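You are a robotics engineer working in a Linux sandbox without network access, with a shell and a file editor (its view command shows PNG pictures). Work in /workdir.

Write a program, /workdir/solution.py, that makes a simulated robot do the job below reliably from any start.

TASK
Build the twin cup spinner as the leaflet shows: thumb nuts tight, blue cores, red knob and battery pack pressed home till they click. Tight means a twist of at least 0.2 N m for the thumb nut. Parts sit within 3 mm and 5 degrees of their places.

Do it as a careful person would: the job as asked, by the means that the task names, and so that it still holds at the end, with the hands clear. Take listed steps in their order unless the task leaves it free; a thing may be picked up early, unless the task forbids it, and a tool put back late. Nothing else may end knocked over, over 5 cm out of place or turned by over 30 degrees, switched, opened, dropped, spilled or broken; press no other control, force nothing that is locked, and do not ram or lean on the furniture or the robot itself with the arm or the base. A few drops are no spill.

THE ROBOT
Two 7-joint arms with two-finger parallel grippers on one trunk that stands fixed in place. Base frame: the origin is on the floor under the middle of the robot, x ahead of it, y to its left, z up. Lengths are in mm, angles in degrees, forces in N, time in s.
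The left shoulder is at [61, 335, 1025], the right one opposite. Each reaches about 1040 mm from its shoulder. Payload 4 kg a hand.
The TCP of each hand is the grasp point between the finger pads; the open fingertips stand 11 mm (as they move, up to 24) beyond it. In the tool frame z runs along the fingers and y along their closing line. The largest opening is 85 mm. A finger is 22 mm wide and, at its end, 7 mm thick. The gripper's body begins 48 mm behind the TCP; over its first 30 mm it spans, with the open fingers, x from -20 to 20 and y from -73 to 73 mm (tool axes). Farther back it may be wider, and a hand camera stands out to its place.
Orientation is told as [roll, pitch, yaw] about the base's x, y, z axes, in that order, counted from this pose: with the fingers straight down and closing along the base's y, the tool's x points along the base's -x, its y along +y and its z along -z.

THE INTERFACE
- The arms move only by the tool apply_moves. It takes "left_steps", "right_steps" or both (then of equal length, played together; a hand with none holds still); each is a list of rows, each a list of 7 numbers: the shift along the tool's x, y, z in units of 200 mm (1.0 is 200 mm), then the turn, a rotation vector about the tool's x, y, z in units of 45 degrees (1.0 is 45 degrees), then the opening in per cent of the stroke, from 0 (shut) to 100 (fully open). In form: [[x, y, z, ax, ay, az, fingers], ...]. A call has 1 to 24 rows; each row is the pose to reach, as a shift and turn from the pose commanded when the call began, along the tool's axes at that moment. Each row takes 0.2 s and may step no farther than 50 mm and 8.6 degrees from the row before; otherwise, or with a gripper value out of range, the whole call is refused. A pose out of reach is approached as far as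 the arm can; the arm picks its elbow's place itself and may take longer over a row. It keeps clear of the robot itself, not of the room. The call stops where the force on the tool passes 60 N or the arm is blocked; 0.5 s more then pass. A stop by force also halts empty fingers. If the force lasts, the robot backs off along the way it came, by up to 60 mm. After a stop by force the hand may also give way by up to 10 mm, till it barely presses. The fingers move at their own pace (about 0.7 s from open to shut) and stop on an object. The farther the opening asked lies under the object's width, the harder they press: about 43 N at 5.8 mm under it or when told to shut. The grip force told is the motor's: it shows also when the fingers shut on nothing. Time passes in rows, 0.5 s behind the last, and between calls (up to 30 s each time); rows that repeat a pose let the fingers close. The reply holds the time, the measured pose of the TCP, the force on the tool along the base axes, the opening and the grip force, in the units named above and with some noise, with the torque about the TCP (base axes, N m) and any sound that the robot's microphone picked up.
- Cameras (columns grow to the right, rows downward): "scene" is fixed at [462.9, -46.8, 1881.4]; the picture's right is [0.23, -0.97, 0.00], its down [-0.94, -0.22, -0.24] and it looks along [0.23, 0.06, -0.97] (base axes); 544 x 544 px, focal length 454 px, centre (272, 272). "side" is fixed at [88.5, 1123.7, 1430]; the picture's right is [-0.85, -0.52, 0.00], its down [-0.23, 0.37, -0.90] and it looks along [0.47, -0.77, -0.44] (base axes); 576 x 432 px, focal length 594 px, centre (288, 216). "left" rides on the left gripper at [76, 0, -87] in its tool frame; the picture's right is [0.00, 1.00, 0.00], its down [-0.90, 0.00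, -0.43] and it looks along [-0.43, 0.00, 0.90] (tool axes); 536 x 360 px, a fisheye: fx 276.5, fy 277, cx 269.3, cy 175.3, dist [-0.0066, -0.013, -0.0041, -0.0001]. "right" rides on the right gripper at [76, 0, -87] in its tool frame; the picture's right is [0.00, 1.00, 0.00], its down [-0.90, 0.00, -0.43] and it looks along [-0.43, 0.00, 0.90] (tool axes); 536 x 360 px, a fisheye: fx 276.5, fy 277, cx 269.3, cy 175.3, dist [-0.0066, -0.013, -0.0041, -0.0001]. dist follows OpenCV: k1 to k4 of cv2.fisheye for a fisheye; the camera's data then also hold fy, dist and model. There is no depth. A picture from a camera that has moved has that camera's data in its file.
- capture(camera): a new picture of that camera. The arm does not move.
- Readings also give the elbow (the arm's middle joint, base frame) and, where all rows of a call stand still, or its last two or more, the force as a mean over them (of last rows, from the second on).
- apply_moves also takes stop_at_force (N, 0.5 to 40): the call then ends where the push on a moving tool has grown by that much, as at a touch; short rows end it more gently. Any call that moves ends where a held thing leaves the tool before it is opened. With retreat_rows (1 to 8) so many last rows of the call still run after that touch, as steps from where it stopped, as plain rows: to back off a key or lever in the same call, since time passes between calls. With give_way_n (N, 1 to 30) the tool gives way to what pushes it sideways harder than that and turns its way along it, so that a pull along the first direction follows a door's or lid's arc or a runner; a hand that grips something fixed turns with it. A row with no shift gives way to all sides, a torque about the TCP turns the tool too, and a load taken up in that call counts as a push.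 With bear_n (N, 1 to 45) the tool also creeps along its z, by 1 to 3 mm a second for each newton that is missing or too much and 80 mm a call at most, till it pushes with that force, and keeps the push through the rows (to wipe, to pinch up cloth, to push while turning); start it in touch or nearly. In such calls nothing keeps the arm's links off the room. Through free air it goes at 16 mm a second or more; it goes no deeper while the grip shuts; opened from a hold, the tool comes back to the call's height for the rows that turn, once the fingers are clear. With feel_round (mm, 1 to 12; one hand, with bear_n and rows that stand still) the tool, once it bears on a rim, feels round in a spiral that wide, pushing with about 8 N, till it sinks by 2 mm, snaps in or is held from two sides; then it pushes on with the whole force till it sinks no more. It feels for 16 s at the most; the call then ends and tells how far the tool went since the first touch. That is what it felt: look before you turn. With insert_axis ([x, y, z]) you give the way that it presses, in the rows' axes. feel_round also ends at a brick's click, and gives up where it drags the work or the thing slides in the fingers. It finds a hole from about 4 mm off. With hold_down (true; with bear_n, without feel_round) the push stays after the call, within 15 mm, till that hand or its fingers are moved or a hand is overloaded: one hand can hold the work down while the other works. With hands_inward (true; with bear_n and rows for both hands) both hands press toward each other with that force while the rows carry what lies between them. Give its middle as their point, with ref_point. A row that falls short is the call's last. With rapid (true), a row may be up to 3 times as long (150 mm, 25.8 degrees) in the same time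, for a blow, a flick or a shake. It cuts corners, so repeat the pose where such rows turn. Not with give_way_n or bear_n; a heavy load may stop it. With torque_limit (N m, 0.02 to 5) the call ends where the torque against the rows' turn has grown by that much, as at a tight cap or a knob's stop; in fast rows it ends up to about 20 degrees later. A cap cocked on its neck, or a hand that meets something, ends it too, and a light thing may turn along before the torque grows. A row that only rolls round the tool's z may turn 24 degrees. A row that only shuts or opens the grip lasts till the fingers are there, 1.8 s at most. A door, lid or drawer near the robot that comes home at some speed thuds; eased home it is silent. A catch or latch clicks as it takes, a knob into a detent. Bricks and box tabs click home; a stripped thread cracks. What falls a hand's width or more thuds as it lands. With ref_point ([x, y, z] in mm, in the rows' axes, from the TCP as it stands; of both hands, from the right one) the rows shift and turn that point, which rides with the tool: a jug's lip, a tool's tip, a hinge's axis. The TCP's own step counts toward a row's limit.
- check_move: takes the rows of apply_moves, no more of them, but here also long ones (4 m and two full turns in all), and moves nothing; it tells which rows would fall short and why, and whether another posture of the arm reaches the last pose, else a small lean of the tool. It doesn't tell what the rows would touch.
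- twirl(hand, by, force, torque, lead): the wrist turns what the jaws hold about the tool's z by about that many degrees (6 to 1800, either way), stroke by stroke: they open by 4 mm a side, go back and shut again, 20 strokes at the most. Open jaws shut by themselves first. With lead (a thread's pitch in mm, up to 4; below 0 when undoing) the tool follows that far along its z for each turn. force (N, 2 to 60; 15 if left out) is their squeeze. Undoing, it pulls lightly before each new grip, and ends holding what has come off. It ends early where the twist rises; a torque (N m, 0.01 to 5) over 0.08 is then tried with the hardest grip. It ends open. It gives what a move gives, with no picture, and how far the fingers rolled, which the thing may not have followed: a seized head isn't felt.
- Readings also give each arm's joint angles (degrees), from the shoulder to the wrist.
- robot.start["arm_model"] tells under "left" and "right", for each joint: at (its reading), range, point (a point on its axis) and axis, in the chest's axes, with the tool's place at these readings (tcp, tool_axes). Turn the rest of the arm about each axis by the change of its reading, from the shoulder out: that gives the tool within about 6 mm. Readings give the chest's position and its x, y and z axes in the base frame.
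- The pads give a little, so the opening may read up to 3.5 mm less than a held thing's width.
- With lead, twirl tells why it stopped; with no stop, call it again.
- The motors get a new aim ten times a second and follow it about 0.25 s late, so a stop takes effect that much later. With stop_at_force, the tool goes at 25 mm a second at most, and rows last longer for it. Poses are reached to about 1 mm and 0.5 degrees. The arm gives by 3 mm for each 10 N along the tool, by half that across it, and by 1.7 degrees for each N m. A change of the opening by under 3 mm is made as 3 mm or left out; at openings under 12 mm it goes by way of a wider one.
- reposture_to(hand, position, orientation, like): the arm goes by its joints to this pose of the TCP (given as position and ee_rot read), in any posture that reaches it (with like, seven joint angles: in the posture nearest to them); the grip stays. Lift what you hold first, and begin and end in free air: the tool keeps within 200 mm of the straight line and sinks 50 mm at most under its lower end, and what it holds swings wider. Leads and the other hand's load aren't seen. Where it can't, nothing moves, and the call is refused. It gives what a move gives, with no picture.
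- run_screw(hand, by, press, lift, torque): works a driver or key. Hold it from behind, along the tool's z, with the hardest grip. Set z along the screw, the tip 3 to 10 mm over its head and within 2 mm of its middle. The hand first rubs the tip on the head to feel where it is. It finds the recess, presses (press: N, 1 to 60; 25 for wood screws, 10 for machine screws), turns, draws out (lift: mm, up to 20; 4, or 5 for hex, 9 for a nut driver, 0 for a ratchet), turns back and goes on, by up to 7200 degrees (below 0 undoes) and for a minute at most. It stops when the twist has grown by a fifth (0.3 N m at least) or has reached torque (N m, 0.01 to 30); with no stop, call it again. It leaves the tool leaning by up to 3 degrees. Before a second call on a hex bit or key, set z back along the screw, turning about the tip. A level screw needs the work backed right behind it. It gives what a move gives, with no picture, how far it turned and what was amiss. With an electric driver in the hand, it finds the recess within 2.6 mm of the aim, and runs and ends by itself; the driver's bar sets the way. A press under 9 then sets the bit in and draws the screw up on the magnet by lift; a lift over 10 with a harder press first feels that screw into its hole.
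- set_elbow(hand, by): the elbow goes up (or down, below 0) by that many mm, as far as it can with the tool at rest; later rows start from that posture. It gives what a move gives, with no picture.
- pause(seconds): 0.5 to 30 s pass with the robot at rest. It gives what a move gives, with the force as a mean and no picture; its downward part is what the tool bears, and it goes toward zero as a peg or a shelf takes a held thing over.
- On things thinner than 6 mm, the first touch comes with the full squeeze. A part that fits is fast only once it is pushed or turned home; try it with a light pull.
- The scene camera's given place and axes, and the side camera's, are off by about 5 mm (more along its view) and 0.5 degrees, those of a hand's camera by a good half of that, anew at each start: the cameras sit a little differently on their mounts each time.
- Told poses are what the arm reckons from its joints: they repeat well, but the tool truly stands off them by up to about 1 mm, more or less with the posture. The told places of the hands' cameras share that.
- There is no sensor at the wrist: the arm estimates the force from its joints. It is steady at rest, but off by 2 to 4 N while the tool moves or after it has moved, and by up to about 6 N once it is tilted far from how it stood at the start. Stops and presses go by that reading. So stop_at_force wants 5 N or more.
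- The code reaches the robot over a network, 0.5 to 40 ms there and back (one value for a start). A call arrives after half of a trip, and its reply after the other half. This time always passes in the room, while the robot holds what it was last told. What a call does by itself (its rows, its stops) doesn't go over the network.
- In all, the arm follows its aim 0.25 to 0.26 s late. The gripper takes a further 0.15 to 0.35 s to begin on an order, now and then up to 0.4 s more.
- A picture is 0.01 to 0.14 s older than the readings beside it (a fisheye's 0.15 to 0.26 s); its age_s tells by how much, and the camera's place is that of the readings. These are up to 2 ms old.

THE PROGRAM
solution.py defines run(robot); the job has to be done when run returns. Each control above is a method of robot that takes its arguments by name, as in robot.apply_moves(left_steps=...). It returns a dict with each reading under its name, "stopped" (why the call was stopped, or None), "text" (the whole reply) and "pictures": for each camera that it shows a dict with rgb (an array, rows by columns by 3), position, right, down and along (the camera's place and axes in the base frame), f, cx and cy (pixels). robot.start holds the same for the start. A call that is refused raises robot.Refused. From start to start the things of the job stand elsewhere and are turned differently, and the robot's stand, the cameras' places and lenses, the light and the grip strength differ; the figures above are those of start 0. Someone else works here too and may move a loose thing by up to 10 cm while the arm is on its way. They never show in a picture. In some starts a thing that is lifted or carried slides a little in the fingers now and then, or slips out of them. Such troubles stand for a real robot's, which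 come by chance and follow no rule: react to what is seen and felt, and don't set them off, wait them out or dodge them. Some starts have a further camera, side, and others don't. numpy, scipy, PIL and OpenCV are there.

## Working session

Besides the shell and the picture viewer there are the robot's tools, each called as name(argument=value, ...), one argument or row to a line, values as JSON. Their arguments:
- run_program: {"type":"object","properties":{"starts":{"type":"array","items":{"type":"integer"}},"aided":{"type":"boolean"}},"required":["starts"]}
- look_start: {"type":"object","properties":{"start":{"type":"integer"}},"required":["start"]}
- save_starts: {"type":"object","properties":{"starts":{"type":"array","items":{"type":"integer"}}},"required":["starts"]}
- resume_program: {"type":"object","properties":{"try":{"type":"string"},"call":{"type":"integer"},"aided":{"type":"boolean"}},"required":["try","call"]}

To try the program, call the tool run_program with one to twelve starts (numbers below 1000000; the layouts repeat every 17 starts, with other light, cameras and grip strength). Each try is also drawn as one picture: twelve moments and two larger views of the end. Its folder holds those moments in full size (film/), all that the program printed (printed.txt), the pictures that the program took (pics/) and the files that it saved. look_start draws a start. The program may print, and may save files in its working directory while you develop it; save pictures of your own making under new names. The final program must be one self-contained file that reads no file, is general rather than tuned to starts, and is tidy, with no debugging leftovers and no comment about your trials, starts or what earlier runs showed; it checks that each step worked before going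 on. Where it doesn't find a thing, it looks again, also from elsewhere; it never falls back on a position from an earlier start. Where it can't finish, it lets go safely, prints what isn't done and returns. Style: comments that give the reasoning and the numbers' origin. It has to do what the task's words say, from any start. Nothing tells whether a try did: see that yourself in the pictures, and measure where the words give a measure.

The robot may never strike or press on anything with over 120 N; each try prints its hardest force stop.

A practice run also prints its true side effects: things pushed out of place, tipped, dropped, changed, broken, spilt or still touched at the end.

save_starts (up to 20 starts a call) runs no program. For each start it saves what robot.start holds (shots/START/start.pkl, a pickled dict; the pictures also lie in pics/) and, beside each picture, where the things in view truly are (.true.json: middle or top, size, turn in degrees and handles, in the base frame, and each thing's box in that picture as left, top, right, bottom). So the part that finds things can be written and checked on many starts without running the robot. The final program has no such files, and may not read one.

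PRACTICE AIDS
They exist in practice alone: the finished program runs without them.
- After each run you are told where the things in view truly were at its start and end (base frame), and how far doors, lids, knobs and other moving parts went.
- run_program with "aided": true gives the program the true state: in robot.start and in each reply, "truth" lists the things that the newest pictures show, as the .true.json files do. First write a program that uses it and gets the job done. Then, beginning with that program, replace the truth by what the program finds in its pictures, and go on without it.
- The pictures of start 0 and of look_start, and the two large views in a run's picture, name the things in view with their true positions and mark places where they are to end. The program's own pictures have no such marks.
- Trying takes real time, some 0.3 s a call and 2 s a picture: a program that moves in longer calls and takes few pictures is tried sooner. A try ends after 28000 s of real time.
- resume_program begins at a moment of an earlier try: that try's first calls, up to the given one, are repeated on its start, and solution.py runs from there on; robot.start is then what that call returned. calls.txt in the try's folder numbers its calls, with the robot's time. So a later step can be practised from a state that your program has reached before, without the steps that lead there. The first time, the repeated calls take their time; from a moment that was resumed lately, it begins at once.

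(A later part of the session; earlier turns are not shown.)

```bash
cd /workdir && cat src/d_finding.py
```

```text
# ---------------------------------------------------------------- finding parts

WORK_DEPTH = 910.0  # Beyond this x no hand gets down to the table; the leaflet stands there.
CHANCE = np.random.default_rng(0)
UPRIGHT, ON_BACK, ON_FRONT, ON_LEFT, ON_RIGHT, UPSIDE_DOWN = (
    turn(v) for v in (0 * X, -90 * Y, 90 * Y, -90 * X, 90 * X, 180 * X))


class Look:
    """What tells a kind of part: its colours, the ways it can lie (the usual one first), how high the tray's
    cradles hold it, a mark that shows which way round it is, and the turns that leave its outline much the same."""

    def __init__(self, colours, count, rests, cradle=0.0, mark=None, flips=()):
        self.colours, self.count, self.rests, self.cradle, self.mark = colours.split(), count, rests, cradle, mark
        self.flips = [pose(pivot, turn(vector)) @ pose(np.negative(pivot)) for pivot, vector in flips]


# Large parts of clear colour come first: once found, they explain pixels that could pass for the others.
LOOKS = {
    "core": Look("blue", 2, [UPRIGHT, ON_BACK, ON_FRONT], 15.5, flips=[((-30, 0, 0), 180 * Z)]),
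    "pan": Look("pink", 2, [UPRIGHT, UPSIDE_DOWN, ON_LEFT]),
    "guard": Look("purple", 1, [UPRIGHT, ON_BACK]),
    "block": Look("teal", 2, [UPRIGHT, ON_BACK]),
    "motor": Look("teal", 1, [UPRIGHT, ON_FRONT, ON_LEFT, ON_RIGHT], 0, ("gold", blocks(([-54, -15, 37], [-43, 15, 67]))),
                  [((0, 0, 0), angle * Z) for angle in (90, 180, 270)]),
    "arbor": Look("white", 2, [UPRIGHT], 11.5, ("gold", blocks(([79, -11, -11], [87, 11, 11]))), [((0, 0, 0), 180 * Z)]),
    "gear": Look("gold", 2, [UPRIGHT, ON_BACK, ON_FRONT], 16.2, flips=[((5, 0, 0), 180 * Z)]),
    "bar": Look("black", 2, [UPRIGHT, ON_BACK], 10.0),
    "battery": Look("black grey orange", 1, [UPRIGHT, ON_BACK, ON_LEFT, UPSIDE_DOWN], 0,
                    ("orange", blocks(([15, -24, 30], [16.5, 24, 40]), ([-16.5, -24, 30], [-15, 24, 40]))),
                    [((0, 0, 19.8), vector) for vector in (180 * X, 90 * Y, -90 * Y)]),
    "knob": Look("red", 1, [UPRIGHT, ON_BACK], flips=[((0, 0, 7.6), 180 * X)]),
    "nut": Look("gold", 4, [UPRIGHT, ON_BACK, UPSIDE_DOWN], flips=[((0, 0, 9), 180 * X)]),
}


class Rays:
    """Sample rays through the pixels of a colour (worth more than 0) and through those around them (less)."""

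    def __init__(self, kind, views, known, near, reach, count=900):
        look, rows = LOOKS[kind], []
        front = next(body.place[0] for body in known if body.kind == "table")
        # Parts lie on or near the trays, which are 260 mm wide.
        sides = [body.place[1] + reach for body in known if body.kind == "tray" for reach in (-260, 260)]
        solid = [body for body in known if body.kind in LOOKS or body.kind in ("plate", "base")]
        for view in views:
            own = view.coloured(*look.colours)
            mark = view.coloured(look.mark[0]) if look.mark else np.zeros_like(own)
            # The pixels of another part may lie in front of this one, so they count less than bare ground.
            bare = view.coloured("table", "wood")
            close = cv2.dilate(own.astype(np.uint8), np.ones((19, 19))) > 0
            step = 1 if kind in ("nut", "knob") else 2
            row, column = np.array(np.nonzero(close[::step, ::step])) * step
            pixels = np.stack([column, row], 1)
            ends = view.on_level(pixels, TABLE_TOP - 10)
            rays = unit(ends - view.place)
            keep = view.inside(pixels) & (rays[:, 2] < -0.45) & (ends[:, 0] < WORK_DEPTH + 60)
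            keep &= (view.on_level(pixels, TABLE_TOP)[:, 0] > front) & (ends[:, 1] > min(sides)) & (ends[:, 1] < max(sides))
            keep &= np.linalg.norm(np.cross(rays, near - view.place), axis=1) < reach
            keep[keep] = ~view.covered(ends[keep], solid, 1.5)
            if view.hand is not None:
                keep[keep] = ~view.covered(ends[keep], [view.hand], 2.5)
            worth = np.where(own, 1.0, np.where(bare, -1.0, -0.4))[row, column]
            rows.append(np.column_stack([np.tile(view.place, (len(ends), 1)), ends, worth, mark[row, column]])[keep])
        rows = np.vstack(rows)
        marks = rows[rows[:, 7] > 0]
        self.marks = marks[CHANCE.permutation(len(marks))[:80]]
        self.mark_worth = 3.0 * len(marks) / max(len(self.marks), 1)
        # Rays of the colour itself are the rarer ones and tell more, so up to half of the sample goes to them.
        parts = [part.copy() for part in (rows[rows[:, 6] > 0], rows[rows[:, 6] <= 0])]
        for part in parts:
            part[:, 6] *= max(len(part) / (count // 2), 1)
        self.rows = np.vstack([part[CHANCE.permutation(len(part))[:count // 2]] for part in parts])
        self.kind = kind

    def score(self, axes, places, stride=1):
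        def hits(shape, rows, grow=0.0):
            eyes, ends = (np.matmul(rows[None, :, k:k + 3] - places[:, None], axes).reshape(-1, 3) for k in (0, 3))
            return shape.hides(eyes, ends, grow).reshape(len(places), -1)

        # The colour has to end where the part does: what spills over its outline belongs to something larger.
        rows = self.rows[::stride]
        inner, own = hits(SHAPES[self.kind], rows), rows[:, 6] > 0
        spill = hits(SHAPES[self.kind], rows[own], 6.0) & ~inner[:, own]
        total = (inner @ rows[:, 6] - 0.5 * spill @ rows[own, 6]) * stride
        if len(self.marks):
            total += hits(LOOKS[self.kind].mark[1], self.marks).sum(1) * self.mark_worth
        return total


def guesses(rays, near, reach, rests, loose, perches):
    """The poses that cover most of a part's colour, best first, by random trials and their refinement.

    A part that is not loose stands level; a loose one may also lean on something. It lies on the table,
    on a tray, in a cradle, or at one of the heights in perches.
    """
    kind = rays.kind
    model = Body(kind, SHAPES[kind], np.eye(4))
    seeds = rays.rows[rays.rows[:, 6] > 0]
    if len(seeds) < 20:
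        return []
    count, lines, brood = 500 + 300 * len(rests), 8, 16
    rest = np.array(rests)[CHANCE.integers(len(rests), size=count)]
    axes = turn(np.outer(CHANCE.uniform(0, 360, count), Z)) @ rest
    floors = [0.0, TRAY_THICKNESS, TRAY_THICKNESS + LOOKS[kind].cradle] + list(perches)
    heights = TABLE_TOP + CHANCE.choice(floors, count) + np.abs(rest[:, 2]) @ (model.high - model.middle)
    seeds = seeds[CHANCE.integers(len(seeds), size=count)]
    centres = seeds[:, :3] + (seeds[:, 3:6] - seeds[:, :3]) * ((heights - seeds[:, 2]) / (seeds[:, 5] - seeds[:, 2]))[:, None]

    def rated(axes, centres, stride=1):
        far = (np.linalg.norm((centres - near)[:, :2], axis=1) > reach) | (centres[:, 0] > WORK_DEPTH)
        return rays.score(axes, centres - axes @ model.middle, stride) - 1e6 * far

    # No spot gets more than half of the lines of search, lest one patch of colour take them all.
    scores, best = rated(axes, centres, 3), []
    for n in np.argsort(-scores):
        if len(best) < lines and sum(length(centres[n] - centres[k]) < 1.5 * model.radius for k in best) < lines // 2:
            best.append(n)
    best = (best * lines)[:lines]
    axes, centres = axes[best], centres[best]
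    for size in np.geomspace(0.3 * model.radius + 2, 0.7, 12):
        wobble = CHANCE.normal(size=(lines, brood, 6)) * size * CHANCE.choice([0.15, 1], (lines, brood, 6))
        wobble[:, 0] = 0
        wobble *= [1, 1, 0.3, 0.7 * loose, 0.7 * loose, 1]
        new_axes = turn(np.degrees(wobble[..., 3:].reshape(-1, 3)) / model.radius) @ np.repeat(axes, brood, 0)
        new_centres = (centres[:, None] + wobble[..., :3]).reshape(-1, 3)
        scores = rated(new_axes, new_centres)
        best = scores.reshape(lines, brood).argmax(1) + brood * np.arange(lines)
        axes, centres, scores = new_axes[best], new_centres[best], scores[best]
    return [(scores[n], model.at(pose(centres[n] - axes[n] @ model.middle, axes[n])))
            for n in np.argsort(-scores) if scores[n] > 0]


def edge_hits(body, views, others):
    return np.concatenate([Outline(view, body, others, 1.5).hits() for view in views])


def joint_support(bodies, views, others):
    """How well the views bear bodies out: the share of their visible edges that they show."""
    hits = np.concatenate([edge_hits(body, views, others) for body in bodies])
    return hits.sum() / (len(hits) + 8)


def support(body, views, others):
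    return joint_support([body], views, others)


def colour_share(view, part, others):
    """How much of what the view should show of a part, its rim aside, is of the part's colour."""
    pixels = np.mgrid[:view.size[0]:3, :view.size[1]:3].reshape(2, -1).T
    pixels = pixels[view.inside(pixels)]
    points = view.place + view.rays(pixels) * length(part.centre - view.place)
    keep = view.covered(2 * points - view.place, [part], -1.5)
    keep[keep] = ~view.covered(points[keep], [view.hand] + [body for body in others if body is not part])
    return view.coloured(*LOOKS[part.kind].colours)[pixels[keep, 1], pixels[keep, 0]].sum() / (keep.sum() + 1)


def shows(view, part, others):
    """Whether a close view bears a part out: by its edges or, where teeth or shade spoil those, by its colour too."""
    proof = support(part, [view], others)
    return proof > 0.48 or proof > 0.28 and colour_share(view, part, others) > 0.6


def evidence(body, views, others, par=0.45):
    """Ranks poses of one part: an edge that shows counts for a pose, one that fails to counts against it."""
    return (edge_hits(body, views, others) - par).sum()


def refine(bodies, views, others, sigma, spans=(), reaches=(3, 2, 1.5)):
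    """Fits bodies that move as one to the views, first by a search over each of the spans.

    Shifts and turns are about the first body's centre, in level axes with x along its longest side.
    """
    first = bodies[0]
    frame = pose(first.centre, yaw=bearing(first.frame[:3, (first.high - first.low).argmax()]))
    freedom = Freedom(sigma, bodies, [frame] * len(bodies))
    pairs = [(view, body) for view in views for body in bodies]
    for span in spans:
        search(pairs, freedom, span, others + bodies)
    fit(pairs, [freedom], others + bodies, reaches)


def levelled(body):
    """The body with its steepest axis set upright."""
    axes = body.frame[:3, :3]
    axis = np.abs(axes[2]).argmax()
    up = axes[:, axis] * np.sign(axes[2, axis])
    level = turn(unit(np.cross(up, Z)) * angle_between(up, Z)) @ axes
    return body.at(pose(body.centre - level @ body.middle, level))


def ground(points, known):
    """The height of the table, tray or plate under each point."""
    height = np.full(len(points), TABLE_TOP)
    for body in known:
        if body.kind in ("tray", "plate"):
            local = carry(inverse(body.frame), points)
            height[(np.abs(local[:, :2]) < body.high[:2]).all(1)] = body.place[2]
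    return height


def lowered(body, known):
    """The body moved up or down till it just touches the ground."""
    skin = body.skin
    return body.at(shifted(body.frame, Z * (ground(skin, known) - skin[:, 2]).max()))


def ways_to_lie(body, known):
    """The poses near the body's in which it can be at rest: level, on its cradle, or leaning on a board's edge."""
    level = lowered(levelled(body), known)
    ways = [level]
    if LOOKS[body.kind].cradle:
        ways.append(level.at(shifted(level.frame, Z * LOOKS[body.kind].cradle)))
    for board in (b for b in known if b.kind in ("tray", "plate")):
        local = carry(inverse(board.frame), body.centre)[:2]
        beyond = np.abs(local) - board.high[:2]
        if -3 < beyond.max() < body.radius:
            outward = board.frame[:3, beyond.argmax()] * np.sign(local[beyond.argmax()])
            for angle in (8, 16, 28, 42):
                axes = turn(np.cross(Z, outward) * angle) @ level.frame[:3, :3]
                ways.append(lowered(body.at(pose(body.centre - axes @ body.middle, axes)), known))
    return ways


def slid(body, views, known):
    """A long part moved along itself to where most of its cross edges show; its long edges fit anywhere."""
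    axis, shifts = body.frame[:3, (body.high - body.low).argmax()], spread(-70, 70, 0.7)
    score = np.zeros(len(shifts))
    for view in views:
        outline = Outline(view, body, known, 1)
        if len(outline.points):
            slope = view.slope(outline.world(), outline.normals)
            cross = np.abs(unit(slope) @ axis) > 0.4
            pixels = view.project(outline.world()[cross, None] + shifts[:, None] * axis)
            step = 0.7 * outline.normals[cross, None]
            if cross.any():
                one, other = view.read(view.channels, pixels + step), view.read(view.channels, pixels - step)
                change = np.linalg.norm(one - other, axis=2) / (25 + (one + other)[..., 0] / 2)
                score += (change / (change + 0.15) * view.inside(pixels)).sum(0)
    return body.at(shifted(body.frame, axis * shifts[score.argmax()]))


def settle(body, views, known):
    """A loose part fitted in the best of the ways that it can lie, or freely if none of them will do."""
    slide = [5 + body.radius / 10, 0, 0, 0, 0, 0]
    options = []
    for way in ways_to_lie(body, known):
        lean = 0 if np.abs(way.frame[2, :3]).max() > 0.9999 else 4
        refine([way], views, known, [8, 8, 0.3, lean, lean, 5], [[6, 6, 0, 0, 0, min(200 / body.radius, 4)], slide])
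        if body.kind in ("arbor", "bar"):
            way = slid(way, views, known)
            refine([way], views, known, [2, 2, 0.3, lean, lean, 1])
        # A fit with more freedom always matches a little better, so it has to win by a margin.
        options.append((evidence(way, views, known, 0.48 if lean else 0.45), way))
    best = max(options, key=lambda pair: pair[0])
    if support(best[1], views, known) < 0.6:
        free = body.at(body.frame)
        refine([free], views, known, [5, 5, 4, 8, 8, 5], [slide], (4, 3, 2, 1.5))
        best = max(best, (evidence(free, views, known, 0.6), free), key=lambda pair: pair[0])
    return best[1]


def find(kind, views, known, near=(700, 0, TABLE_TOP), reach=700, anyhow=False):
    """The likeliest part of a kind that the known bodies don't account for; None if the views show none."""
    look, near = LOOKS[kind], np.array(near, float)
    rests = look.rests if anyhow or kind == "battery" else [UPRIGHT]
    loose = anyhow or kind in ("nut", "knob", "battery", "motor", "pan")
    perches = PLATE_THICKNESS + np.array([0, 20, 45, 70]) if anyhow else ()  # It may have fallen on the work.
    decoys = []
    for attempt in range(4):
        rays = Rays(kind, views, known + decoys, near, reach + length(np.ptp(SHAPES[kind].corners, axis=0)) / 2)
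        options, found, tried = guesses(rays, near, reach, rests, loose, perches), [], []
        for score, guess in options:
            if len(tried) < 3 and score > 0.4 * options[0][0] and not any(alike(guess, other) for other in tried):
                best_views = facing(views, guess, known)
                body = settle(guess, best_views, known)
                tried += [guess]
                if not any(alike(body, other) for _, other in found):
                    for way in [body] + [settle(body.at(body.frame @ flip), best_views, known) for flip in look.flips]:
                        # True parts show over 0.6 of their edges, and mere patches of their colour under 0.45.
                        if support(way, best_views, known) > 0.5:
                            colour = max(rays.score(way.frame[None, :3, :3], way.place[None])[0], 0)
                            found.append((evidence(way, best_views, known) * colour, way))
        if found or not tried:
            return max(found, key=lambda pair: pair[0])[1] if found else None
        # The first miss may be bad luck in the trials; after that, what was tried is set aside.
        decoys += tried if attempt else []
    return None


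def facing(views, body, others=(), most=3):
    """The few views that show a body best: near, not at the picture's rim, and not hidden."""
    points = body.skin[::len(body.shape.skin) // 30 + 1]
    solid = [other for other in others if other is not body and other.kind in LOOKS]

    def worth(view):
        toward = body.centre - view.place
        seen = view.inside(view.project(points))
        seen[seen] = ~view.covered(points[seen], solid + [view.hand])
        return seen.mean() / length(toward) * np.clip(unit(toward) @ view.frame[:3, 2] - 0.4, 0.0, 0.5)

    worths = np.array([worth(view) for view in views])
    return [views[n] for n in np.argsort(-worths)[:most] if worths[n] >= 0.3 * worths.max()]


def alike(body, other):
    """Whether two poses of a kind fill about the same space in the same way."""
    apart = turn_vector(inverse(body.frame) @ other.frame)
    if body.kind in ROUND:
        apart = angle_between(body.frame[:3, ROUND[body.kind]], other.frame[:3, ROUND[body.kind]])
    elif body.kind in TWOFOLD:
        apart = min(length(apart), length(turn_vector(inverse(body.frame) @ other.frame @ pose(yaw=180))))
    return length(apart) < 12 and length(body.centre - other.centre) < 8


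def find_table(views):
    """The table as a body, its origin on the front edge: there the top's colour gives way to the floor's."""
    xs = spread(400, 580, 2)
    grid = np.stack(np.meshgrid(xs, spread(-500, 500, 10), [TABLE_TOP]), -1)[:, :, 0]
    votes = np.zeros(len(xs))
    for view in views:
        pixels = view.project(grid)
        seen = view.inside(pixels)
        if view.hand is not None:
            seen &= ~view.covered(grid.reshape(-1, 3), [view.hand], 3).reshape(seen.shape)
        light = view.read(view.channels, pixels)[..., 0] * view.read(np.float32(view.coloured("table")), pixels)
        votes[3:-3] += ((light[:, 6:] - light[:, :-6]) * (seen[:, 6:] & seen[:, :-6])).sum(0)
    return Body("table", blocks(([0, -900, -40], [700, 900, 0])), pose([xs[votes.argmax()], 0, TABLE_TOP]))


def find_boards(kind, count, views, table):
    """Plates or trays: in a plan of the table, the rectangles that are most of their colour inside and least outside."""
    colour, top = ("white", PLATE_THICKNESS) if kind == "plate" else ("wood", TRAY_THICKNESS)
    cell, steps = 4.0, np.arange(-190, 191)
    grid = np.stack(np.meshgrid(700 + cell * steps, cell * steps, [TABLE_TOP + top]), -1)[:, :, 0]
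    within = (grid[..., 0] > table.place[0]) & (grid[..., 0] < WORK_DEPTH + 40) & (np.abs(grid[..., 1]) < 650)
    votes, looks = np.zeros((2, *within.shape), np.float32)
    for view in views:
        pixels = view.project(grid)
        seen = within & view.inside(pixels) & (unit(grid - view.place)[..., 2] < -0.6)
        if view.hand is not None:
            seen[seen] = ~view.covered(grid[seen], [view.hand], 3)
        other = view.coloured("table", "wood" if kind == "plate" else "table")
        votes += seen * view.read(np.float32(view.coloured(colour)) - other, pixels)
        looks += seen
    plan, boards = votes / (looks + np.float32(0.5)), []
    size = np.rint(SHAPES[kind].corners.max(0)[:2] / cell).astype(int) * 2 + 1
    for _ in range(count):
        options = []
        for yaw in np.arange(-90, 90, 1.5):
            warp = cv2.getRotationMatrix2D((190, 190), yaw, 1)
            turned = cv2.warpAffine(plan, warp, plan.shape)
            inner, outer = (cv2.boxFilter(turned, -1, tuple(size + rim), normalize=False) for rim in (0, 8))
            _, score, _, spot = cv2.minMaxLoc(2 * inner - outer)
            options.append((score, yaw, *(cv2.invertAffineTransform(warp) @ [*spot, 1] - 190) * cell))
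        _, yaw, x, y = max(options)
        boards.append(Body(kind, SHAPES[kind], pose([700 + x, y, TABLE_TOP + top], yaw=yaw)))
        plan[(np.abs(carry(inverse(boards[-1].frame), grid)[..., :2]) < boards[-1].high[:2]).all(-1)] = -0.5
        refine(boards[-1:], views, [], [5, 5, 0, 0, 0, 2], [[5, 5, 0, 0, 0, 1.5]])
    return boards


def find_work(work, views, table):
    """Moves the plate and all on it to where the views show them.

    The plate's outline fits either way round; what stands on it tells which.
    """
    plate, options = find_boards("plate", 1, views, table)[0], []
    for frame in (plate.frame, plate.frame @ pose(yaw=180), work[0].frame):
        trial = [body.at(frame @ inverse(work[0].frame) @ body.frame) for body in work]
        near = facing(views, trial[0], most=6)
        refine(trial, near, [], [5, 5, 0, 0, 0, 3], [[4, 4, 0, 0, 0, 1.5]])
        options.append((joint_support(trial[1:], near, trial), trial))
    proof, best = max(options, key=lambda pair: pair[0])
    if proof < 0.4:
        raise Trouble("the base is not to be seen")
    for body, moved in zip(work, best):
        body.frame = moved.frame


def find_clutter(views, known):
    """Points of the table that hold something else than parts of the job, or that no view shows to be bare."""
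    grid = np.stack(np.meshgrid(spread(480, 960, 8), spread(-640, 640, 8), [TABLE_TOP + 1]), -1).reshape(-1, 3)
    grid = grid[ground(grid, known) == TABLE_TOP]
    solid = [body for body in known if body.kind not in ("table", "wall")]
    bare, looks = np.zeros((2, len(grid)))
    for view in views:
        pixels = view.project(grid)
        seen = view.inside(pixels) & (unit(grid - view.place)[:, 2] < -0.5)
        seen[seen] = ~view.covered(grid[seen], solid + [view.hand], 2)
        bare += seen * view.read(np.float32(view.coloured("table")), pixels[None])[0]
        looks += seen
    # Deep shadow along a board's edge is no clutter.
    edge = np.any([ground(grid + 14 * way, known) > TABLE_TOP for way in (X, -X, Y, -Y)], axis=0)
    return grid[(bare < 0.4 * looks + 0.1) & ~edge]


def seat_on_pads(views):
    """A first fit of a hand camera's place on its mount, by where the open pads show."""
    mount = Freedom([2.5, 2.5, 2.5, 0.3, 0.3, 0.3], views, [view.frame for view in views])
    pairs = [(view, Body("fingers", pad_edges(WIDEST), view.hand.frame)) for view in views]
    search(pairs, mount, [7, 7, 6, 0, 0, 0], [])
    fit(pairs, [mount], [])


def calibrate(cameras, groups, known):
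    """Fits each hand camera's seat on its mount, with the hand's own pads and groups of bodies on the table.

    The pads fix the camera's place in the tool, and the things seen from several places fix its axes.
    """
    pairs, freedoms = [], []
    for views in cameras:
        mount = Freedom([2.5, 2.5, 2.5, 0.3, 0.3, 0.3], views, [view.frame for view in views])
        errors = [inverse(view.told) @ view.frame for view in views]
        mount.total = np.concatenate([errors[0][:3, 3], turn_vector(errors[0])])
        freedoms.append(mount)
        for view in views:
            # The arm's own error moves hand and camera together, differently in each posture.
            pads = Body("fingers", pad_edges(WIDEST), view.hand.frame)
            freedoms.append(Freedom([0.6, 0.6, 0.6, 0.1, 0.1, 0.12], [view, pads], [pads.frame] * 2))
            pairs += [(view, body) for body in [pads] + sum(groups, [])]
    for group in groups:
        freedoms.append(Freedom([5, 5, 0, 0, 0, 3], group, [pose(group[0].centre)] * len(group)))
    fit(pairs, freedoms, known, (5, 4, 3, 2, 2, 1.5))
    mounts = [pose(f.total[:3], turn(f.total[3:])) for f in freedoms if f.sigma[0] == 2.5]
    return mounts
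```

```bash
cd /workdir && cat src/e_arms.py src/f_grips.py
```

```text
# ---------------------------------------------------------------- the arms

UPPER_ARM, FOREARM, HAND = 420.8, 314.4, 309.0  # from robot.start["arm_model"]
LONGEST_REACH = 718.0  # Shoulder to wrist; the stretched arm measures 735, but follows badly near that.
FINGERS_DOWN = np.diag([1.0, -1.0, -1.0])  # with the camera on the far side, where the wrist's roll is centred
FAST, BRISK = 45.0, 14.0  # mm a row: above everything, and down among the parts
TURN_PER_ROW = 7.8


def tool_axes(roll, lean=(0, 0, 0)):
    """The tool's axes with its camera at the bearing roll, then leant by a level turn vector."""
    return turn(lean) @ turn(Z * roll) @ FINGERS_DOWN


def lean_and_roll(frame):
    lean = unit(np.cross(-Z, frame[:3, 2])) * angle_between(-Z, frame[:3, 2])
    return lean, bearing(turn(-lean) @ frame[:3, 0])


def backed(frames, by):
    """Tool poses drawn back along their fingers."""
    return frames @ pose(-by * Z)


def bridged(poses):
    """The poses with more between them wherever a step is too long for a row."""
    out = poses[:1]
    for start, end in zip(poses, poses[1:]):
        step = inverse(start) @ end
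        count = int(max(length(step[:3, 3]) / (FAST + 1), length(turn_vector(step)) / (TURN_PER_ROW + 0.2))) + 1
        out += [start @ pose(step[:3, 3] * t, turn(turn_vector(step) * t)) for t in np.arange(1, count + 1) / count]
    return out


class Arm:
    """One arm: its readings, its reach, its camera and what it holds."""

    def __init__(self, robot, name):
        self.robot, self.name = robot, name
        self.side = 1 if name == "left" else -1
        self.shoulder = np.add(robot.start["chest position"], [61, 335 * self.side, 0.3])
        self.perch = pose([440, 400 * self.side, 1175], FINGERS_DOWN)  # where it waits
        self.mount, self.cast = np.eye(4), np.zeros(2)
        self.opening = WIDEST
        self.load = self.load_pose = None  # the held part, and its pose in the tool as last seen
        self.taken_at = self.taken_width = self.taken_pose = None  # the tool's pose, its opening and that pose, as taken
        self.heard_click = False
        self.read(robot.start)

    def read(self, reply):
        axes = Rotation.from_euler("xyz", reply[self.name + "_ee_rot"], degrees=True).as_matrix()
        self.frame = pose(reply[self.name + "_position"], axes @ np.diag([-1.0, 1.0, -1.0]))
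        self.width = float(np.clip(reply[self.name + "_gripper_width"], 0, WIDEST))
        self.force = np.array(reply[self.name + "_wrist_force"])
        self.reply = reply
        self.heard_click |= any(sound in str(reply.get("heard")) for sound in ("snap", "click"))
        if self.load:
            self.load.frame = self.frame @ self.load_pose
        return reply

    @property
    def place(self):
        return self.frame[:3, 3]

    def note_load(self, frame, lasting=True):
        self.load.frame, self.load_pose = frame, inverse(self.frame) @ frame
        if lasting:
            self.taken_pose = self.load_pose

    def hand(self, whole=False):
        return Body("hand", hand_shape(round(self.width), whole), self.frame)

    def posture(self, frames):
        """For tool poses, with the elbow up: the wrist's distance from the shoulder, its bend and its roll."""
        x, z = frames[..., :3, 0], frames[..., :3, 2]
        span = frames[..., :3, 3] - HAND * z - self.shoulder
        far, along = np.linalg.norm(span, axis=-1, keepdims=True), unit(span)
        cosine = np.clip((far ** 2 + FOREARM ** 2 - UPPER_ARM ** 2) / (2 * far * FOREARM), -1, 1)
        forearm = along * cosine - unit(Z - along * along[..., 2:]) * np.sqrt(1 - cosine ** 2)
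        hinge = unit(np.cross(forearm, z))
        bend = np.degrees(np.arccos(np.clip((forearm * z).sum(-1), -1, 1)))
        return far[..., 0], bend, np.degrees(np.arctan2((x * hinge).sum(-1), (x * np.cross(z, hinge)).sum(-1)))

    def effort(self, frames, slack=0.0):
        """How awkward tool poses are, about 1 for each thing that is. Out of the joints' ranges it is infinite."""
        far, bend, roll = self.posture(frames)
        lean = np.degrees(np.arccos(np.clip(-frames[..., 2, 2], -1, 1)))
        fine = (far < LONGEST_REACH + slack) & (far > 330) & (bend > 18) & (bend < 110) & (np.abs(roll) < 150)
        # This far across, the hand still passes 50 mm clear of the other one on its perch.
        fine &= backed(frames, HAND)[..., 1, 3] * self.side > -200
        cost = (lean / 30) ** 2 + (roll / 140) ** 4 + (np.maximum(far - 695, 0) / 25) ** 2
        return np.where(fine & (lean < 52), cost + (np.maximum(35 - bend, 0) / 12) ** 2, np.inf)

    def way(self, *stops, pace=FAST):
        """Rows from here through the stops. The wrist rolls the way round that keeps it off its end stops."""
        poses, start = [], self.frame
        for stop in stops:
            ends = []
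            for frame in (start, stop):
                lean, roll = lean_and_roll(frame)
                centred = bearing(frame[:3, 3] - HAND * frame[:3, 2] - self.shoulder) + self.posture(frame)[2]
                ends.append(np.concatenate([frame[:3, 3], lean, [centred + wrapped(roll - centred)]]))
            change = ends[1] - ends[0]
            count = int(max(length(change[:3]) / pace, length(change[3:]) / TURN_PER_ROW)) + 1
            # The arm cuts corners unless it is given a row's time to catch up.
            poses += poses[-1:] + [pose(at[:3], tool_axes(at[6], at[3:6]))
                                   for at in np.linspace(ends[0], ends[1], count + 1)[1:]]
            start = stop
        return bridged([self.frame] + poses)[1:]

    def miss(self, frame):
        """How far the tool is from a pose; 1 stands for 4 mm or 2.5 degrees."""
        step = inverse(self.frame) @ frame
        return max(length(step[:3, 3]) / 4, length(turn_vector(step)) / 2.5)

    def within_reach(self, frame):
        """The tool pose, drawn level toward the shoulder as far as the wrist needs."""
        span = frame[:3, 3] - HAND * frame[:3, 2] - self.shoulder
        most = np.sqrt((LONGEST_REACH + 7) ** 2 - span[2] ** 2)
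        return shifted(frame, -unit(span * [1, 1, 0]) * max(length(span[:2]) - most, 0))

    def rows(self, poses):
        steps = [inverse(self.frame) @ frame for frame in poses]
        share = float(np.clip(100 * self.opening / WIDEST, 0, 100))
        return [[*(step[:3, 3] / 200).tolist(), *(turn_vector(step) / 45).tolist(), share] for step in steps]

    def move(self, *stops, pace=FAST, rest=0):
        poses = self.way(*stops, pace=pace)
        drive({self: poses + poses[-1:] * rest})

    def feel(self, poses, force):
        """Moves through the poses till the push has grown by the force; tells whether it has."""
        return any(play({self: poses[first:first + 24]}, stop_at_force=force) for first in range(0, len(poses), 24))

    def grip(self, opening):
        self.opening = opening
        play({self: [self.frame]})

    def look(self):
        return View(self.robot.capture(camera=self.name)["pictures"][self.name], self.mount, self.hand(), self.cast)


def play(ways, **options):
    """One call with a list of poses for each arm. Tells why it was stopped, if it was."""
    robot = next(iter(ways)).robot
    reply = robot.apply_moves(**{arm.name + "_steps": arm.rows(poses) for arm, poses in ways.items()}, **options)
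    for arm in ways:
        arm.read(reply)
    return reply["stopped"]


def drive(ways):
    """Plays each arm's list of poses, all at once; an arm that is through first waits at its end."""
    count = max(len(poses) for poses in ways.values())
    for first in range(0, count, 24):
        parts = {arm: (poses + poses[-1:] * count)[first:min(first + 24, count)] for arm, poses in ways.items()}
        stopped, ends = play(parts), {arm: poses[-1:] * 2 for arm, poses in parts.items()}
        if not stopped and 1 < max(arm.miss(poses[0]) for arm, poses in ends.items()) < 3:
            stopped = play(ends)  # An arm that shifts its elbow on the way arrives late.
        if stopped:
            raise Trouble(f"a move was stopped: {stopped}")
        if max(arm.miss(poses[0]) for arm, poses in ends.items()) > 1.2:
            raise Trouble("an arm fell short of a pose")


# ---------------------------------------------------------------- choosing a grip

# Where a part can be pinched: a point midway between the pads, the closing line (None: any line across the part's
# round axis), the width there, how far the fingertips go past the point, and a cost for being second best.
PINCHES = {
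    "pan": [((0, 0, 13), Y, 55.6, 6, 0), ((49, 0, 13), X, 2.5, 6, 2.5), ((-49, 0, 13), X, 2.5, 6, 2.5),
            ((0, 26.5, 13), unit(Y - 0.057 * Z), 2.5, 6, 2), ((0, -26.5, 13), unit(Y + 0.057 * Z), 2.5, 6, 2)],
    "block": [((0, 0, 45), X, 13.8, 9, 0)],
    "arbor": [((13.5, 0, 0), None, 15.8, 6, 0), ((-42, 0, 0), None, 15.8, 6, 0.3)],
    "bar": [((0, y, 3.85), X, 13.9, 6, abs(y) / 40) for y in (0, 24, -24, 48, -48)],
    "nut": [((0, 0, 9), None, 25.3, 5.5, 0)],
    "gear": [((8.5, 0, 0), None, 62.5, 6, 0), ((22.5, 0, 0), None, 25.9, 6, 0.5)],
    "core": [((-28, 0, 0), None, 55.9, 7, 0)],
    "battery": [((0, 0, 21), Y, 47.6, 6, 0), ((0, 0, 21), X, 31.8, 6, 0.2), ((0, 0, 20), Z, 39.6, 5, 1)],
    "motor": [((0, 0, 56), Y, 41.6, 8, 0), ((0, 0, 65), X, 41.6, 7, 1.5)],
    "knob": [((0, 0, 8), None, 24.6, 5, 0)],
    "guard": [((0, 0, 97.5), X, 13.4, 6, 0)],
    "stud": [((0, 0, STUD_TOP - 14), None, 5.8, 9, 0), ((0, 0, STUD_TOP - 6), None, 5.8, 5, 2)],
}
STANDOFF = 35.0  # The fingers come in along their length from this far back.


@functools.lru_cache(maxsize=None)
def grips(kind):
    """Every way to hold a kind of part: the tool's poses in the part's axes, the widths and the costs."""
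    frames, widths, costs = [], [], []
    for centre, closing, width, past, cost in PINCHES[kind]:
        if closing is None:
            axis = np.eye(3)[ROUND[kind]]
            lines, step = [turn(axis * angle) @ np.roll(axis, 1) for angle in range(0, 360, 10)], 10
        else:
            axis, lines, step = unit(np.cross(closing, np.roll(np.rint(closing), 1))), [closing, -closing], 5
        for line in lines:
            for along in turn(np.outer(range(0, 360, step), line)) @ axis:
                axes = np.stack([np.cross(line, along), line, along], 1)
                for shallower in (0, 2, 4):
                    frames.append(pose(centre + along * (past - shallower - tip_reach(width)), axes))
                    widths.append(width)
                    costs.append(cost + 0.3 * shallower)
    return np.array(frames), np.array(widths), np.array(costs)


def twins(kind, frame):
    """The poses in which a part is the same as in this one."""
    if kind in ROUND:
        return [frame @ pose(axes=turn(np.eye(3)[ROUND[kind]] * angle)) for angle in range(0, 360, 10)]
    return [frame, frame @ pose(yaw=180)] if kind in TWOFOLD else [frame]


def lowest(body):
    return body.corners[:, 2].min()


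def highest(body):
    return body.corners[:, 2].max()


class Room:
    """Tells how much room the hand has among some bodies."""

    PLENTY = 7.0

    def __init__(self, bodies):
        self.bodies, self.memory = bodies, {}
        self.cloud = np.vstack([np.zeros((0, 3))] + [body.skin for body in bodies
                                                     if body.kind not in ("table", "wall", "tray", "plate")])

    def around(self, frame, opening):
        key = (np.rint(frame * 50).astype(int).tobytes(), round(opening))
        if key not in self.memory:
            # The hand's corners find flat faces, and the bodies' skins find edges and pins.
            hand = Body("hand", hand_shape(round(opening), True), frame)
            corners = hand.corners
            self.memory[key] = min([hand.gap(self.cloud, self.PLENTY)]
                                   + [body.gap(corners, self.PLENTY) for body in self.bodies])
        return self.memory[key]

    def opening(self, frames, width, gaps):
        """The cost for lack of room at these poses, and the opening that shares the room best with the part."""
        best = (-np.inf, 0)
        for gap in gaps:
            opening = float(np.clip(width + 2 * gap, 13, WIDEST))
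            room = min(self.around(frame, opening) for frame in frames)
            best = max(best, (min(room, gap, self.around(frames[0], width)), opening))
            if room >= gap or room < -4:
                break
        return (max(gaps[0] - best[0], 0) / 4) ** 2 + 1 / best[0] if best[0] > 0.7 else np.inf, best[1]


class Plan:
    """How a part gets to a goal: by which arm and grip, with what openings to take it and to let it go."""

    def __init__(self, cost, arm, grip, width, goal, take_opening, release_opening):
        self.cost, self.arm, self.grip, self.width, self.goal = cost, arm, grip, width, goal
        self.take_opening, self.release_opening = take_opening, release_opening


def plan_carry(part, goals, arms, others, ceiling, lead_in=np.zeros(3), most_lean=52, camera_side=np.zeros(3)):
    """The cheapest way to take a part and set it at one of the goals; None if there is none.

    The part comes to its goal from lead_in away, with the tool leaning by most_lean at the most and,
    if it can be, with the camera toward camera_side.
    """
    frames, widths, costs = grips(part.kind)
    keep = (part.frame @ frames)[:, 2, 2] < -0.6
    frames, widths, costs = frames[keep], widths[keep], costs[keep]
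    goals = np.array(goals)
    takes, sets = part.frame @ frames, goals[:, None] @ frames
    rises = [pose(Z * (ceiling - lowest(part))), pose(lead_in * [1, 1, 0] + Z * (ceiling - lowest(part.at(goals[0]))))]
    totals = []
    for arm in arms:
        total = costs + arm.effort(takes) + 1.5 * arm.effort(sets) - sets[..., :3, 0] @ camera_side
        total += np.abs(arm.posture(takes)[2] - arm.posture(sets)[2]) / 200
        total += np.abs(arm.posture(takes)[2] - arm.posture(arm.frame)[2]) / 300
        fine = np.isfinite(arm.effort(rises[0] @ takes, 7) + arm.effort(rises[1] @ sets, 7))
        totals.append(np.where(fine & (-sets[..., 2, 2] >= np.cos(np.radians(most_lean))), total, np.inf))
    totals, room, itself, best = np.array(totals), Room(others), Room([part]), None
    for index in np.argsort(totals, axis=None):
        arm, goal, n = np.unravel_index(index, totals.shape)
        cost = totals[arm, goal, n]
        if cost >= (best.cost if best else np.inf) or len(room.memory) > 1500:
            break
        cramped, take_opening = room.opening([takes[n], backed(takes[n], STANDOFF)], widths[n], (7, 5, 3.5, 2.5))
        if cost + cramped >= (best.cost if best else np.inf) or itself.around(takes[n], take_opening) < 0.7:
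            continue
        cost += cramped
        cramped, release_opening = room.opening([sets[goal, n], shifted(sets[goal, n], lead_in)], widths[n], (4, 2.5))
        if cost + cramped < (best.cost if best else np.inf):
            best = Plan(cost + cramped, arms[arm], frames[n], widths[n], goals[goal], take_opening, release_opening)
    return best
```

```bash
cd /workdir && cat src/g_bench.py src/h_base.py
```

```text
# ---------------------------------------------------------------- the bench: what lies where, and getting about

# The hand camera is set at 25 degrees to the fingers, so with this lean it looks straight down.
LOOKING_DOWN = tool_axes(0, -25 * Y)
SURVEY = {"left": (450, 270, 90), "right": (-400, -225, -50)}


class Bench:
    """The arms and all that is known to lie on the table."""

    def __init__(self, robot):
        self.robot = robot
        self.arms = self.left, self.right = Arm(robot, "left"), Arm(robot, "right")
        self.scenery, self.loose = [], []
        self.work = [Body(kind, SHAPES[kind], np.eye(4)) for kind in ("plate", "base")]  # and the parts fitted so far
        self.doubted = []  # loose parts that have already given a false alarm
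        self.clutter = np.zeros((0, 3))
        self.calibrated = False

    @property
    def known(self):
        return self.scenery + self.work + self.loose

    def others(self, *parts):
        return [body for body in self.known if body not in parts]

    @property
    def base(self):
        return self.work[0].frame

    def set_base(self, frame):
        """Sets the work flat on the table at the frame's place and bearing."""
        change = pose([*frame[:2, 3], TABLE_TOP + PLATE_THICKNESS], yaw=bearing(frame[:3, 0])) @ inverse(self.base)
        for body in self.work:
            body.frame = change @ body.frame

    def ceiling(self):
        """The height above which the way is free: 14 mm over the guard, the tallest part, or whatever is taller."""
        held = [arm.load for arm in self.arms]
        return 14 + max([TABLE_TOP + 113] + [highest(body) for body in self.work + self.loose if body not in held])

    def raised(self, arm, frame):
        """The tool pose, lifted as far as it takes to bring the hand and its load above the ceiling."""
        low = lowest(Body("hand", hand_shape(round(min(arm.width, arm.opening)), True), frame))
        if arm.load:
            low = min(low, lowest(arm.load.at(frame @ arm.load_pose)))
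        return shifted(frame, Z * max(self.ceiling() - low, 0))

    def rise(self, arm):
        if self.raised(arm, arm.frame)[2, 3] > arm.place[2] + 2:
            arm.move(self.raised(arm, arm.frame), pace=25)

    def travel(self, arm, goal, beside=False):
        """Goes to the ceiling over the goal. The other arm makes way first, unless this one is to work beside it."""
        other = self.left if arm is self.right else self.right
        if not (beside or other.load):
            self.park(other)
        self.rise(arm)
        poses = [arm.within_reach(self.raised(arm, frame)) for frame in arm.way(self.raised(arm, goal))]
        drive({arm: bridged([arm.frame] + poses + poses[-1:])[1:]})

    def park(self, arm):
        if length(arm.place - arm.perch[:3, 3]) > 30:
            self.travel(arm, arm.perch, beside=True)

    def take_posture(self):
        """Elbows up, which keeps them off the walls, and wrists in the middle of their roll."""
        for arm in self.arms:
            arm.read(self.robot.reposture_to(hand=arm.name, position=arm.perch[:3, 3].tolist(),
                                             orientation=[0, 0, 179.9], like=[0, 20, 0, 90, 0, 70, 0]))

    def picture_table(self, offset):
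        """Views of the whole table from both hands, a list for each, with the colour casts taken out."""
        cameras = []
        for arm in self.arms:
            arm.opening, sideways, views = WIDEST, SURVEY[arm.name], []
            for x, y in [(710, y) for y in sideways] + [(560, y) for y in sideways[::-1]]:
                self.travel(arm, pose(np.add([x, y, 920], offset), LOOKING_DOWN))
                views.append(arm.look())
            arm.cast = np.median(np.vstack([view.table_hues() for view in views]), axis=0) - TABLE_TINT
            for view in views:
                view.cast = arm.cast
            cameras.append(views)
        return cameras

    def survey(self, offset):
        """Finds the table, the trays and the base, and forgets the loose parts that have moved. Returns the views."""
        cameras = self.picture_table(offset)
        views = sum(cameras, [])
        for camera in () if self.calibrated else cameras:
            seat_on_pads(camera)
        table = find_table(views)
        trays = find_boards("tray", 2, views, table)
        find_work(self.work, views, table)
        mounts = calibrate(cameras, [self.work] + [[tray] for tray in trays], [table] + trays + self.work)
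        if not self.calibrated:
            self.left.mount, self.right.mount = mounts
            self.calibrated = True
        # A wall may stand at the table's end, which is some 345 mm from a tray's middle.
        walls = [Body("wall", blocks(([0, 0, 0], [1200, 500 * side, 2000])),
                      pose([0, side * (max(side * tray.place[1] for tray in trays) + 335), 0])) for side in (-1, 1)]
        cradles = [self.moved_along(body, trays) for body in self.scenery if body.kind == "cradle"]
        self.scenery = [table] + trays + walls + cradles
        self.loose = [part for part in self.loose if self.still_there(part, views)]
        return views

    def find_loose(self, wanted, views, anyhow):
        """Looks for the wanted kinds of part, with anyhow however they lie. Tells whether all are now known."""
        for kind in LOOKS:
            for _ in range(wanted.count(kind) - sum(part.kind == kind for part in self.loose)):
                part = find(kind, views, self.known)
                if anyhow and (part is None or support(part, facing(views, part, self.known), self.known) < 0.7):
                    part = find(kind, views, self.known, anyhow=True) or part
                if part:
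                    part.views = facing(views, part, self.known)
                    self.loose.append(part)
                    self.note_cradle(part)
        self.clutter = find_clutter(views, self.known)
        return len(self.loose) >= len(wanted)

    def moved_along(self, cradle, trays):
        """The cradle, moved as its tray has been since the last survey."""
        old = min((body for body in self.scenery if body.kind == "tray"), key=lambda tray: length(tray.place - cradle.place))
        new = min(trays, key=lambda tray: length(tray.place - old.place))
        return cradle.at(nearest_twin("tray", new.frame, old.frame) @ inverse(old.frame) @ cradle.frame)

    def still_there(self, part, views):
        part.views = facing(views, part, self.known)
        lean = 0 if is_level(part) else 2
        refine([part], part.views, self.others(part), [2, 2, 0.3, lean, lean, 2])
        return support(part, part.views, self.known) > 0.62

    def note_cradle(self, part):
        above = lowest(part) - ground(part.centre[None], self.known)[0]
        if part.kind in CRADLES and abs(above - LOOKS[part.kind].cradle) < 3:
            self.scenery = [body for body in self.scenery if body.kind != "cradle" or body.gap(part.skin) > 1]
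            self.scenery.append(Body("cradle", CRADLES[part.kind], part.frame))

    def review(self, part, views):
        """Fits a loose part to fresh close views. Older ones help to tell how it lies."""
        others = self.others(part)
        seen = settle(part, views + part.views[:2], others) if len(views) == 1 else part.at(part.frame)
        lean = 0 if is_level(seen) else 2
        refine([seen], views, others, [4, 4, 0.3, lean, lean, 3], [[4, 4, 0, 0, 0, 1]])
        if not shows(views[-1], seen, others):
            raise Trouble(f"the {part.kind} is not where it was seen")
        part.frame = seen.frame

    def check_neighbours(self, part, view):
        """A part that has left its place nearby may now stand in the hand's way."""
        for other in self.loose:
            if other is not part and other not in self.doubted and other.gap(part.skin, 150) < 150:
                hits = edge_hits(other, [view], self.known)
                if len(hits) > 30 and hits.mean() < 0.3 and colour_share(view, other, self.known) < 0.3:
                    self.doubted.append(other)
                    raise Trouble(f"the {other.kind} is not where it was seen")

    def sight_work(self, view, plays=()):
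        """Fits the work to a view; plays are the freedoms that some of its parts have on their own.

        The work's height and tilt are left a little free to take up the arm's own error in this posture.
        """
        self.set_base(self.base)
        whole = Freedom([5, 5, 0.8, 0.12, 0.12, 2], self.work, [self.base] * len(self.work))
        pairs = [(view, body) for body in self.work]
        search(pairs, whole, [5, 5, 0, 0, 0, 1.5], self.known)
        fit(pairs, [whole], self.known, (3, 2))
        for play in plays:
            search([(view, part) for part, _ in play.members], play, [2 * play.sigma[0], 0, 0, 0, 0, 0], self.known)
        fit(pairs, [whole, *plays], self.known, (2, 1.5))
        if joint_support(self.work, [view], self.known) < 0.42:
            raise Trouble("the base is not where it was seen")

    def sight_load(self, arm, view):
        """Fits the held part to a view. It can slide and swing between the pads, and hardly move across them.

        Mostly it is where it was taken, and a slip has to show clearly before it is believed; above all one
        along the line of sight, which changes nothing in the picture but the part's size.
        """
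        pads, others, options = arm.frame @ pose(Z * (tip_reach(arm.width) - 10)), self.others(arm.load), []
        sideways, _, ahead = arm.frame[:3, :3].T @ (pads[:3, 3] - view.place)
        line_of_sight = pads @ pose(axes=turn(Y * np.degrees(np.arctan2(sideways, ahead))))
        for frame, slide, sink, swing, par in ((line_of_sight, 1, 0.3, 0.6, 0.45), (pads, 0.5, 6, 3, 0.55),
                                               (pads, 4, 4, 5, 0.63), (pads, 12, 12, 15, 0.66)):
            part = arm.load.at(arm.frame @ arm.taken_pose)
            slip = Freedom([slide, 0.3, sink, 0.4, swing, 0.5], [part], [frame])
            search([(view, part)], slip, [slide, 0, sink, 0, swing, 0], others)
            fit([(view, part)], [slip], others)
            options.append((evidence(part, [view], others, par), frame is pads, part))
        _, slipped, part = max(options, key=lambda option: option[0])
        if not shows(view, part, others):
            raise Trouble(f"the {part.kind} is not seen in the hand")
        arm.note_load(part.frame, slipped)

    def close_in(self, arm, goal):
        """The last stretch to a grip, slowly and ready to stop."""
        touched = arm.feel(arm.way(goal, pace=6), 10)
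        if length(arm.place - goal[:3, 3]) > 3.5:
            raise Trouble("the fingers met something on their way in")
        if touched:
            arm.move(backed(arm.frame, 1.5))

    def take(self, part, plan, locate):
        """Takes hold of the part, which locate fits to fresh views on the way.

        Returns False if the part lies so much otherwise than thought that it needs a new plan.
        """
        arm, thought = plan.arm, part.at(part.frame)
        arm.opening = WIDEST
        self.travel(arm, backed(part.frame @ plan.grip, STANDOFF))
        views = [arm.look()]
        locate(part, views)
        self.check_neighbours(part, views[0])
        part.frame = nearest_twin(part.kind, part.frame, thought.frame)
        if length(part.centre - thought.centre) > 5 or length(turn_vector(inverse(part.frame) @ thought.frame)) > 8:
            part.views = views + part.views[:1]
            return False
        arm.opening = plan.take_opening
        arm.move(backed(part.frame @ plan.grip, STANDOFF), pace=BRISK, rest=1)
        locate(part, views + [arm.look()])
        self.close_in(arm, part.frame @ plan.grip)
        arm.grip(0)
        if not plan.width - 4 < arm.width < plan.width + 2:
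            raise Trouble(f"the fingers closed on {arm.width:.0f} mm, which is not the {part.kind}")
        # The pads centre the part between them; along them it sits as the hand came to stand.
        short = carry(inverse(arm.frame), (part.frame @ plan.grip)[:3, 3]) * [1, 0, 1]
        arm.load, arm.taken_at, arm.taken_width = part, arm.frame, arm.width
        arm.note_load(arm.frame @ pose(short) @ inverse(plan.grip))
        return True

    def lift(self, arm):
        """Eases the load off what it lies on, so that neither is dragged along by a quick start."""
        arm.move(shifted(arm.frame, 15 * Z), pace=5)

    def let_go(self, arm, opening):
        """Opens the fingers a little and draws them out along their length."""
        arm.load = None
        arm.grip(opening)
        arm.move(backed(arm.frame, STANDOFF), pace=10)

    def set_down(self, arm, goal, opening):
        """Stands the held part down at goal, by touch."""
        part = arm.load
        self.travel(arm, goal @ inverse(arm.load_pose))
        self.sight_load(arm, arm.look())
        tool = nearest_twin(part.kind, goal, part.frame) @ inverse(arm.load_pose)
        arm.move(shifted(tool, 25 * Z), pace=BRISK)
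        arm.feel(arm.way(shifted(tool, 4 * Z), pace=6) + [shifted(tool, z * Z) for z in spread(-3, 3, 1)[::-1]], 6)
        self.let_go(arm, opening)
        part.frame, part.views = lowered(part, self.known).frame if LOOKS[part.kind].cradle == 0 else part.frame, []


def is_level(body):
    return np.abs(body.frame[2, :3]).max() > 0.9999


def nearest_twin(kind, frame, like):
    """Among the poses that a part can't tell from frame, the one turned least from like."""
    if kind in ROUND:
        old, new = like[:3, ROUND[kind]], frame[:3, ROUND[kind]]
        return pose(frame[:3, 3], turn(unit(np.cross(old, new)) * angle_between(old, new)) @ like[:3, :3])
    return min(twins(kind, frame), key=lambda twin: length(turn_vector(inverse(twin) @ like)))


# ---------------------------------------------------------------- drawing the base within reach

def surroundings(bench):
    return np.vstack([body.skin for body in bench.scenery + bench.loose if body.kind not in ("table", "wall")])


def home_of_base(bench):
    """Where both arms can stand upright over the work: at the table's edge, its motor end toward the right tray."""
    x, points = bench.scenery[0].place[0] + 102, surroundings(bench)
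    spots = [pose([x, y, TABLE_TOP + PLATE_THICKNESS], yaw=-90) for y in spread(-160, 200, 3)]
    return max(spots, key=lambda spot: bench.work[0].at(spot).gap(points, 20) - 0.05 * abs(spot[1, 3] - 15))


def base_path(bench, goal):
    """Poses from the base's place to goal. It slides, on a curve if need be, and is lifted only over what is in the way."""
    start, points = bench.base, surroundings(bench)
    shift, yaw = goal[:3, 3] - start[:3, 3], wrapped(bearing(goal[:3, 0]) - bearing(start[:3, 0]))
    shares = spread(0, 1, 1 / (3 + max(length(shift) / 8, abs(yaw) / 3)))
    shares = (shares + (1 - np.cos(np.pi * shares)) / 2) / 2
    least, options = min(3, *(bench.work[0].at(end).gap(points) - 0.5 for end in (start, goal))), []
    for lift, bow in itertools.product((0, 13, 28, 45), (0, 15, -15, 30, -30, 50, -50)):
        path = [pose(start[:3, 3] + shift * t + Y * bow * np.sin(np.pi * t) + Z * lift,
                     yaw=bearing(start[:3, 0]) + yaw * t) for t in shares]
        heights = spread(-lift, 0, 3)[:-1]
        path = [shifted(path[0], z * Z) for z in heights] + path + [shifted(path[-1], z * Z) for z in heights[::-1]]
        options.append((min(bench.work[0].at(frame).gap(points, 4) for frame in path), path))
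        if options[-1][0] >= least:
            break
    return max(options, key=lambda option: option[0])[1]


def plan_base_grips(bench, path):
    """A grip for each hand, on two studs across the base or on their nuts, that lasts along the path."""
    samples = np.array(path[::4] + path[-1:])
    room, options = Room(bench.known), {}
    for arm, x, y in itertools.product(bench.arms, BLOCK_X, (-STUD_Y, STUD_Y)):
        nuts = [body for body in bench.work if body.kind == "nut" and length(carry(bench.base, [x, y, BAR_TOP]) - body.place) < 9]
        frames, widths, costs = grips("nut" if nuts else "stud")
        frames = pose([x, y, BAR_TOP if nuts else 0]) @ frames
        keep = frames[:, 2, 2] < -0.7
        frames, costs = frames[keep], costs[keep] + arm.effort(samples[:, None] @ frames[keep]).max(0)
        for end in (path[0], path[-1]):
            costs += 0.2 * arm.effort(pose(70 * Z) @ end @ frames, 7)
        clear = Room([body for body in room.bodies if body not in nuts and body.kind != "base"])
        options[arm, x, y] = list(itertools.islice(
            ((costs[n], frames[n], widths[0]) for n in np.argsort(costs)[:150:3]
             if np.isfinite(costs[n]) and clear.around(bench.base @ frames[n], widths[0] + 20) > 1.5), 14))
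    pairs = [(left[0] + right[0], left, right)
             for x, y in itertools.product(BLOCK_X, (-STUD_Y, STUD_Y))
             for left in options[bench.left, x, y] for right in options[bench.right, sum(BLOCK_X) - x, -y]]
    for _, (_, left, left_width), (_, right, right_width) in sorted(pairs, key=lambda pair: pair[0]):
        apart = backed(samples @ left, HAND)[:, 1, 3] - backed(samples @ right, HAND)[:, 1, 3]
        hands = [Body("hand", hand_shape(45, True), frame) for frame in (left, right)]
        if apart.min() > 130 and hands[0].gap(hands[1].skin, 40) > 35:
            return {bench.left: (left, left_width), bench.right: (right, right_width)}
    return None


def base_astray(bench):
    """How far the base is off its home; up to 1 it is as good as there."""
    off = inverse(home_of_base(bench)) @ bench.base
    return max(abs(off[0, 3]) / 12, abs(off[1, 3]) / 7, abs(bearing(off[:3, 0])) / 4)


def bring_base(bench):
    """Slides the base to its home with both hands, in more than one go if the wrists can't follow all the way."""
    for _ in range(5):
        if base_astray(bench) < 1:
            return
        home = home_of_base(bench)
        whole = base_path(bench, home)
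        for share in (1, 0.7, 0.45, 0.25):
            stop = whole[int(share * (len(whole) - 1))]
            path = whole if share == 1 else base_path(bench, shifted(stop, Z * (home[2, 3] - stop[2, 3])))
            holds = plan_base_grips(bench, path)
            if holds:
                break
        else:
            raise Trouble("the hands can't get hold of the base")
        for arm, (grip, width) in holds.items():
            arm.opening = WIDEST
            bench.travel(arm, backed(bench.base @ grip, STANDOFF), beside=arm is bench.right)
            bench.sight_work(arm.look())
            arm.opening = width + 20
            arm.move(backed(bench.base @ grip, STANDOFF), pace=BRISK)
            bench.close_in(arm, bench.base @ grip)
        for arm in holds:
            arm.opening = 0
        drive({arm: [arm.frame] for arm in holds})
        if any(abs(arm.width + 1 - width) > 3.5 for arm, (_, width) in holds.items()):
            raise Trouble("a hand missed the base")
        drive({arm: [frame @ inverse(path[0]) @ arm.frame for frame in path] for arm in holds})
        bench.set_base(path[-1] @ inverse(path[0]) @ bench.base)
        for arm, (_, width) in holds.items():
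            arm.opening = width + 20
        drive({arm: [arm.frame] for arm in holds})
        drive({arm: arm.way(backed(arm.frame, STANDOFF), pace=10) for arm in holds})
        for arm in holds:
            bench.rise(arm)
            arm.opening = WIDEST
        bench.travel(bench.left, pose(home[:3, 3] + [-30, 0, 165], LOOKING_DOWN))
        bench.sight_work(bench.left.look())
    raise Trouble("the base won't come to its place")
```

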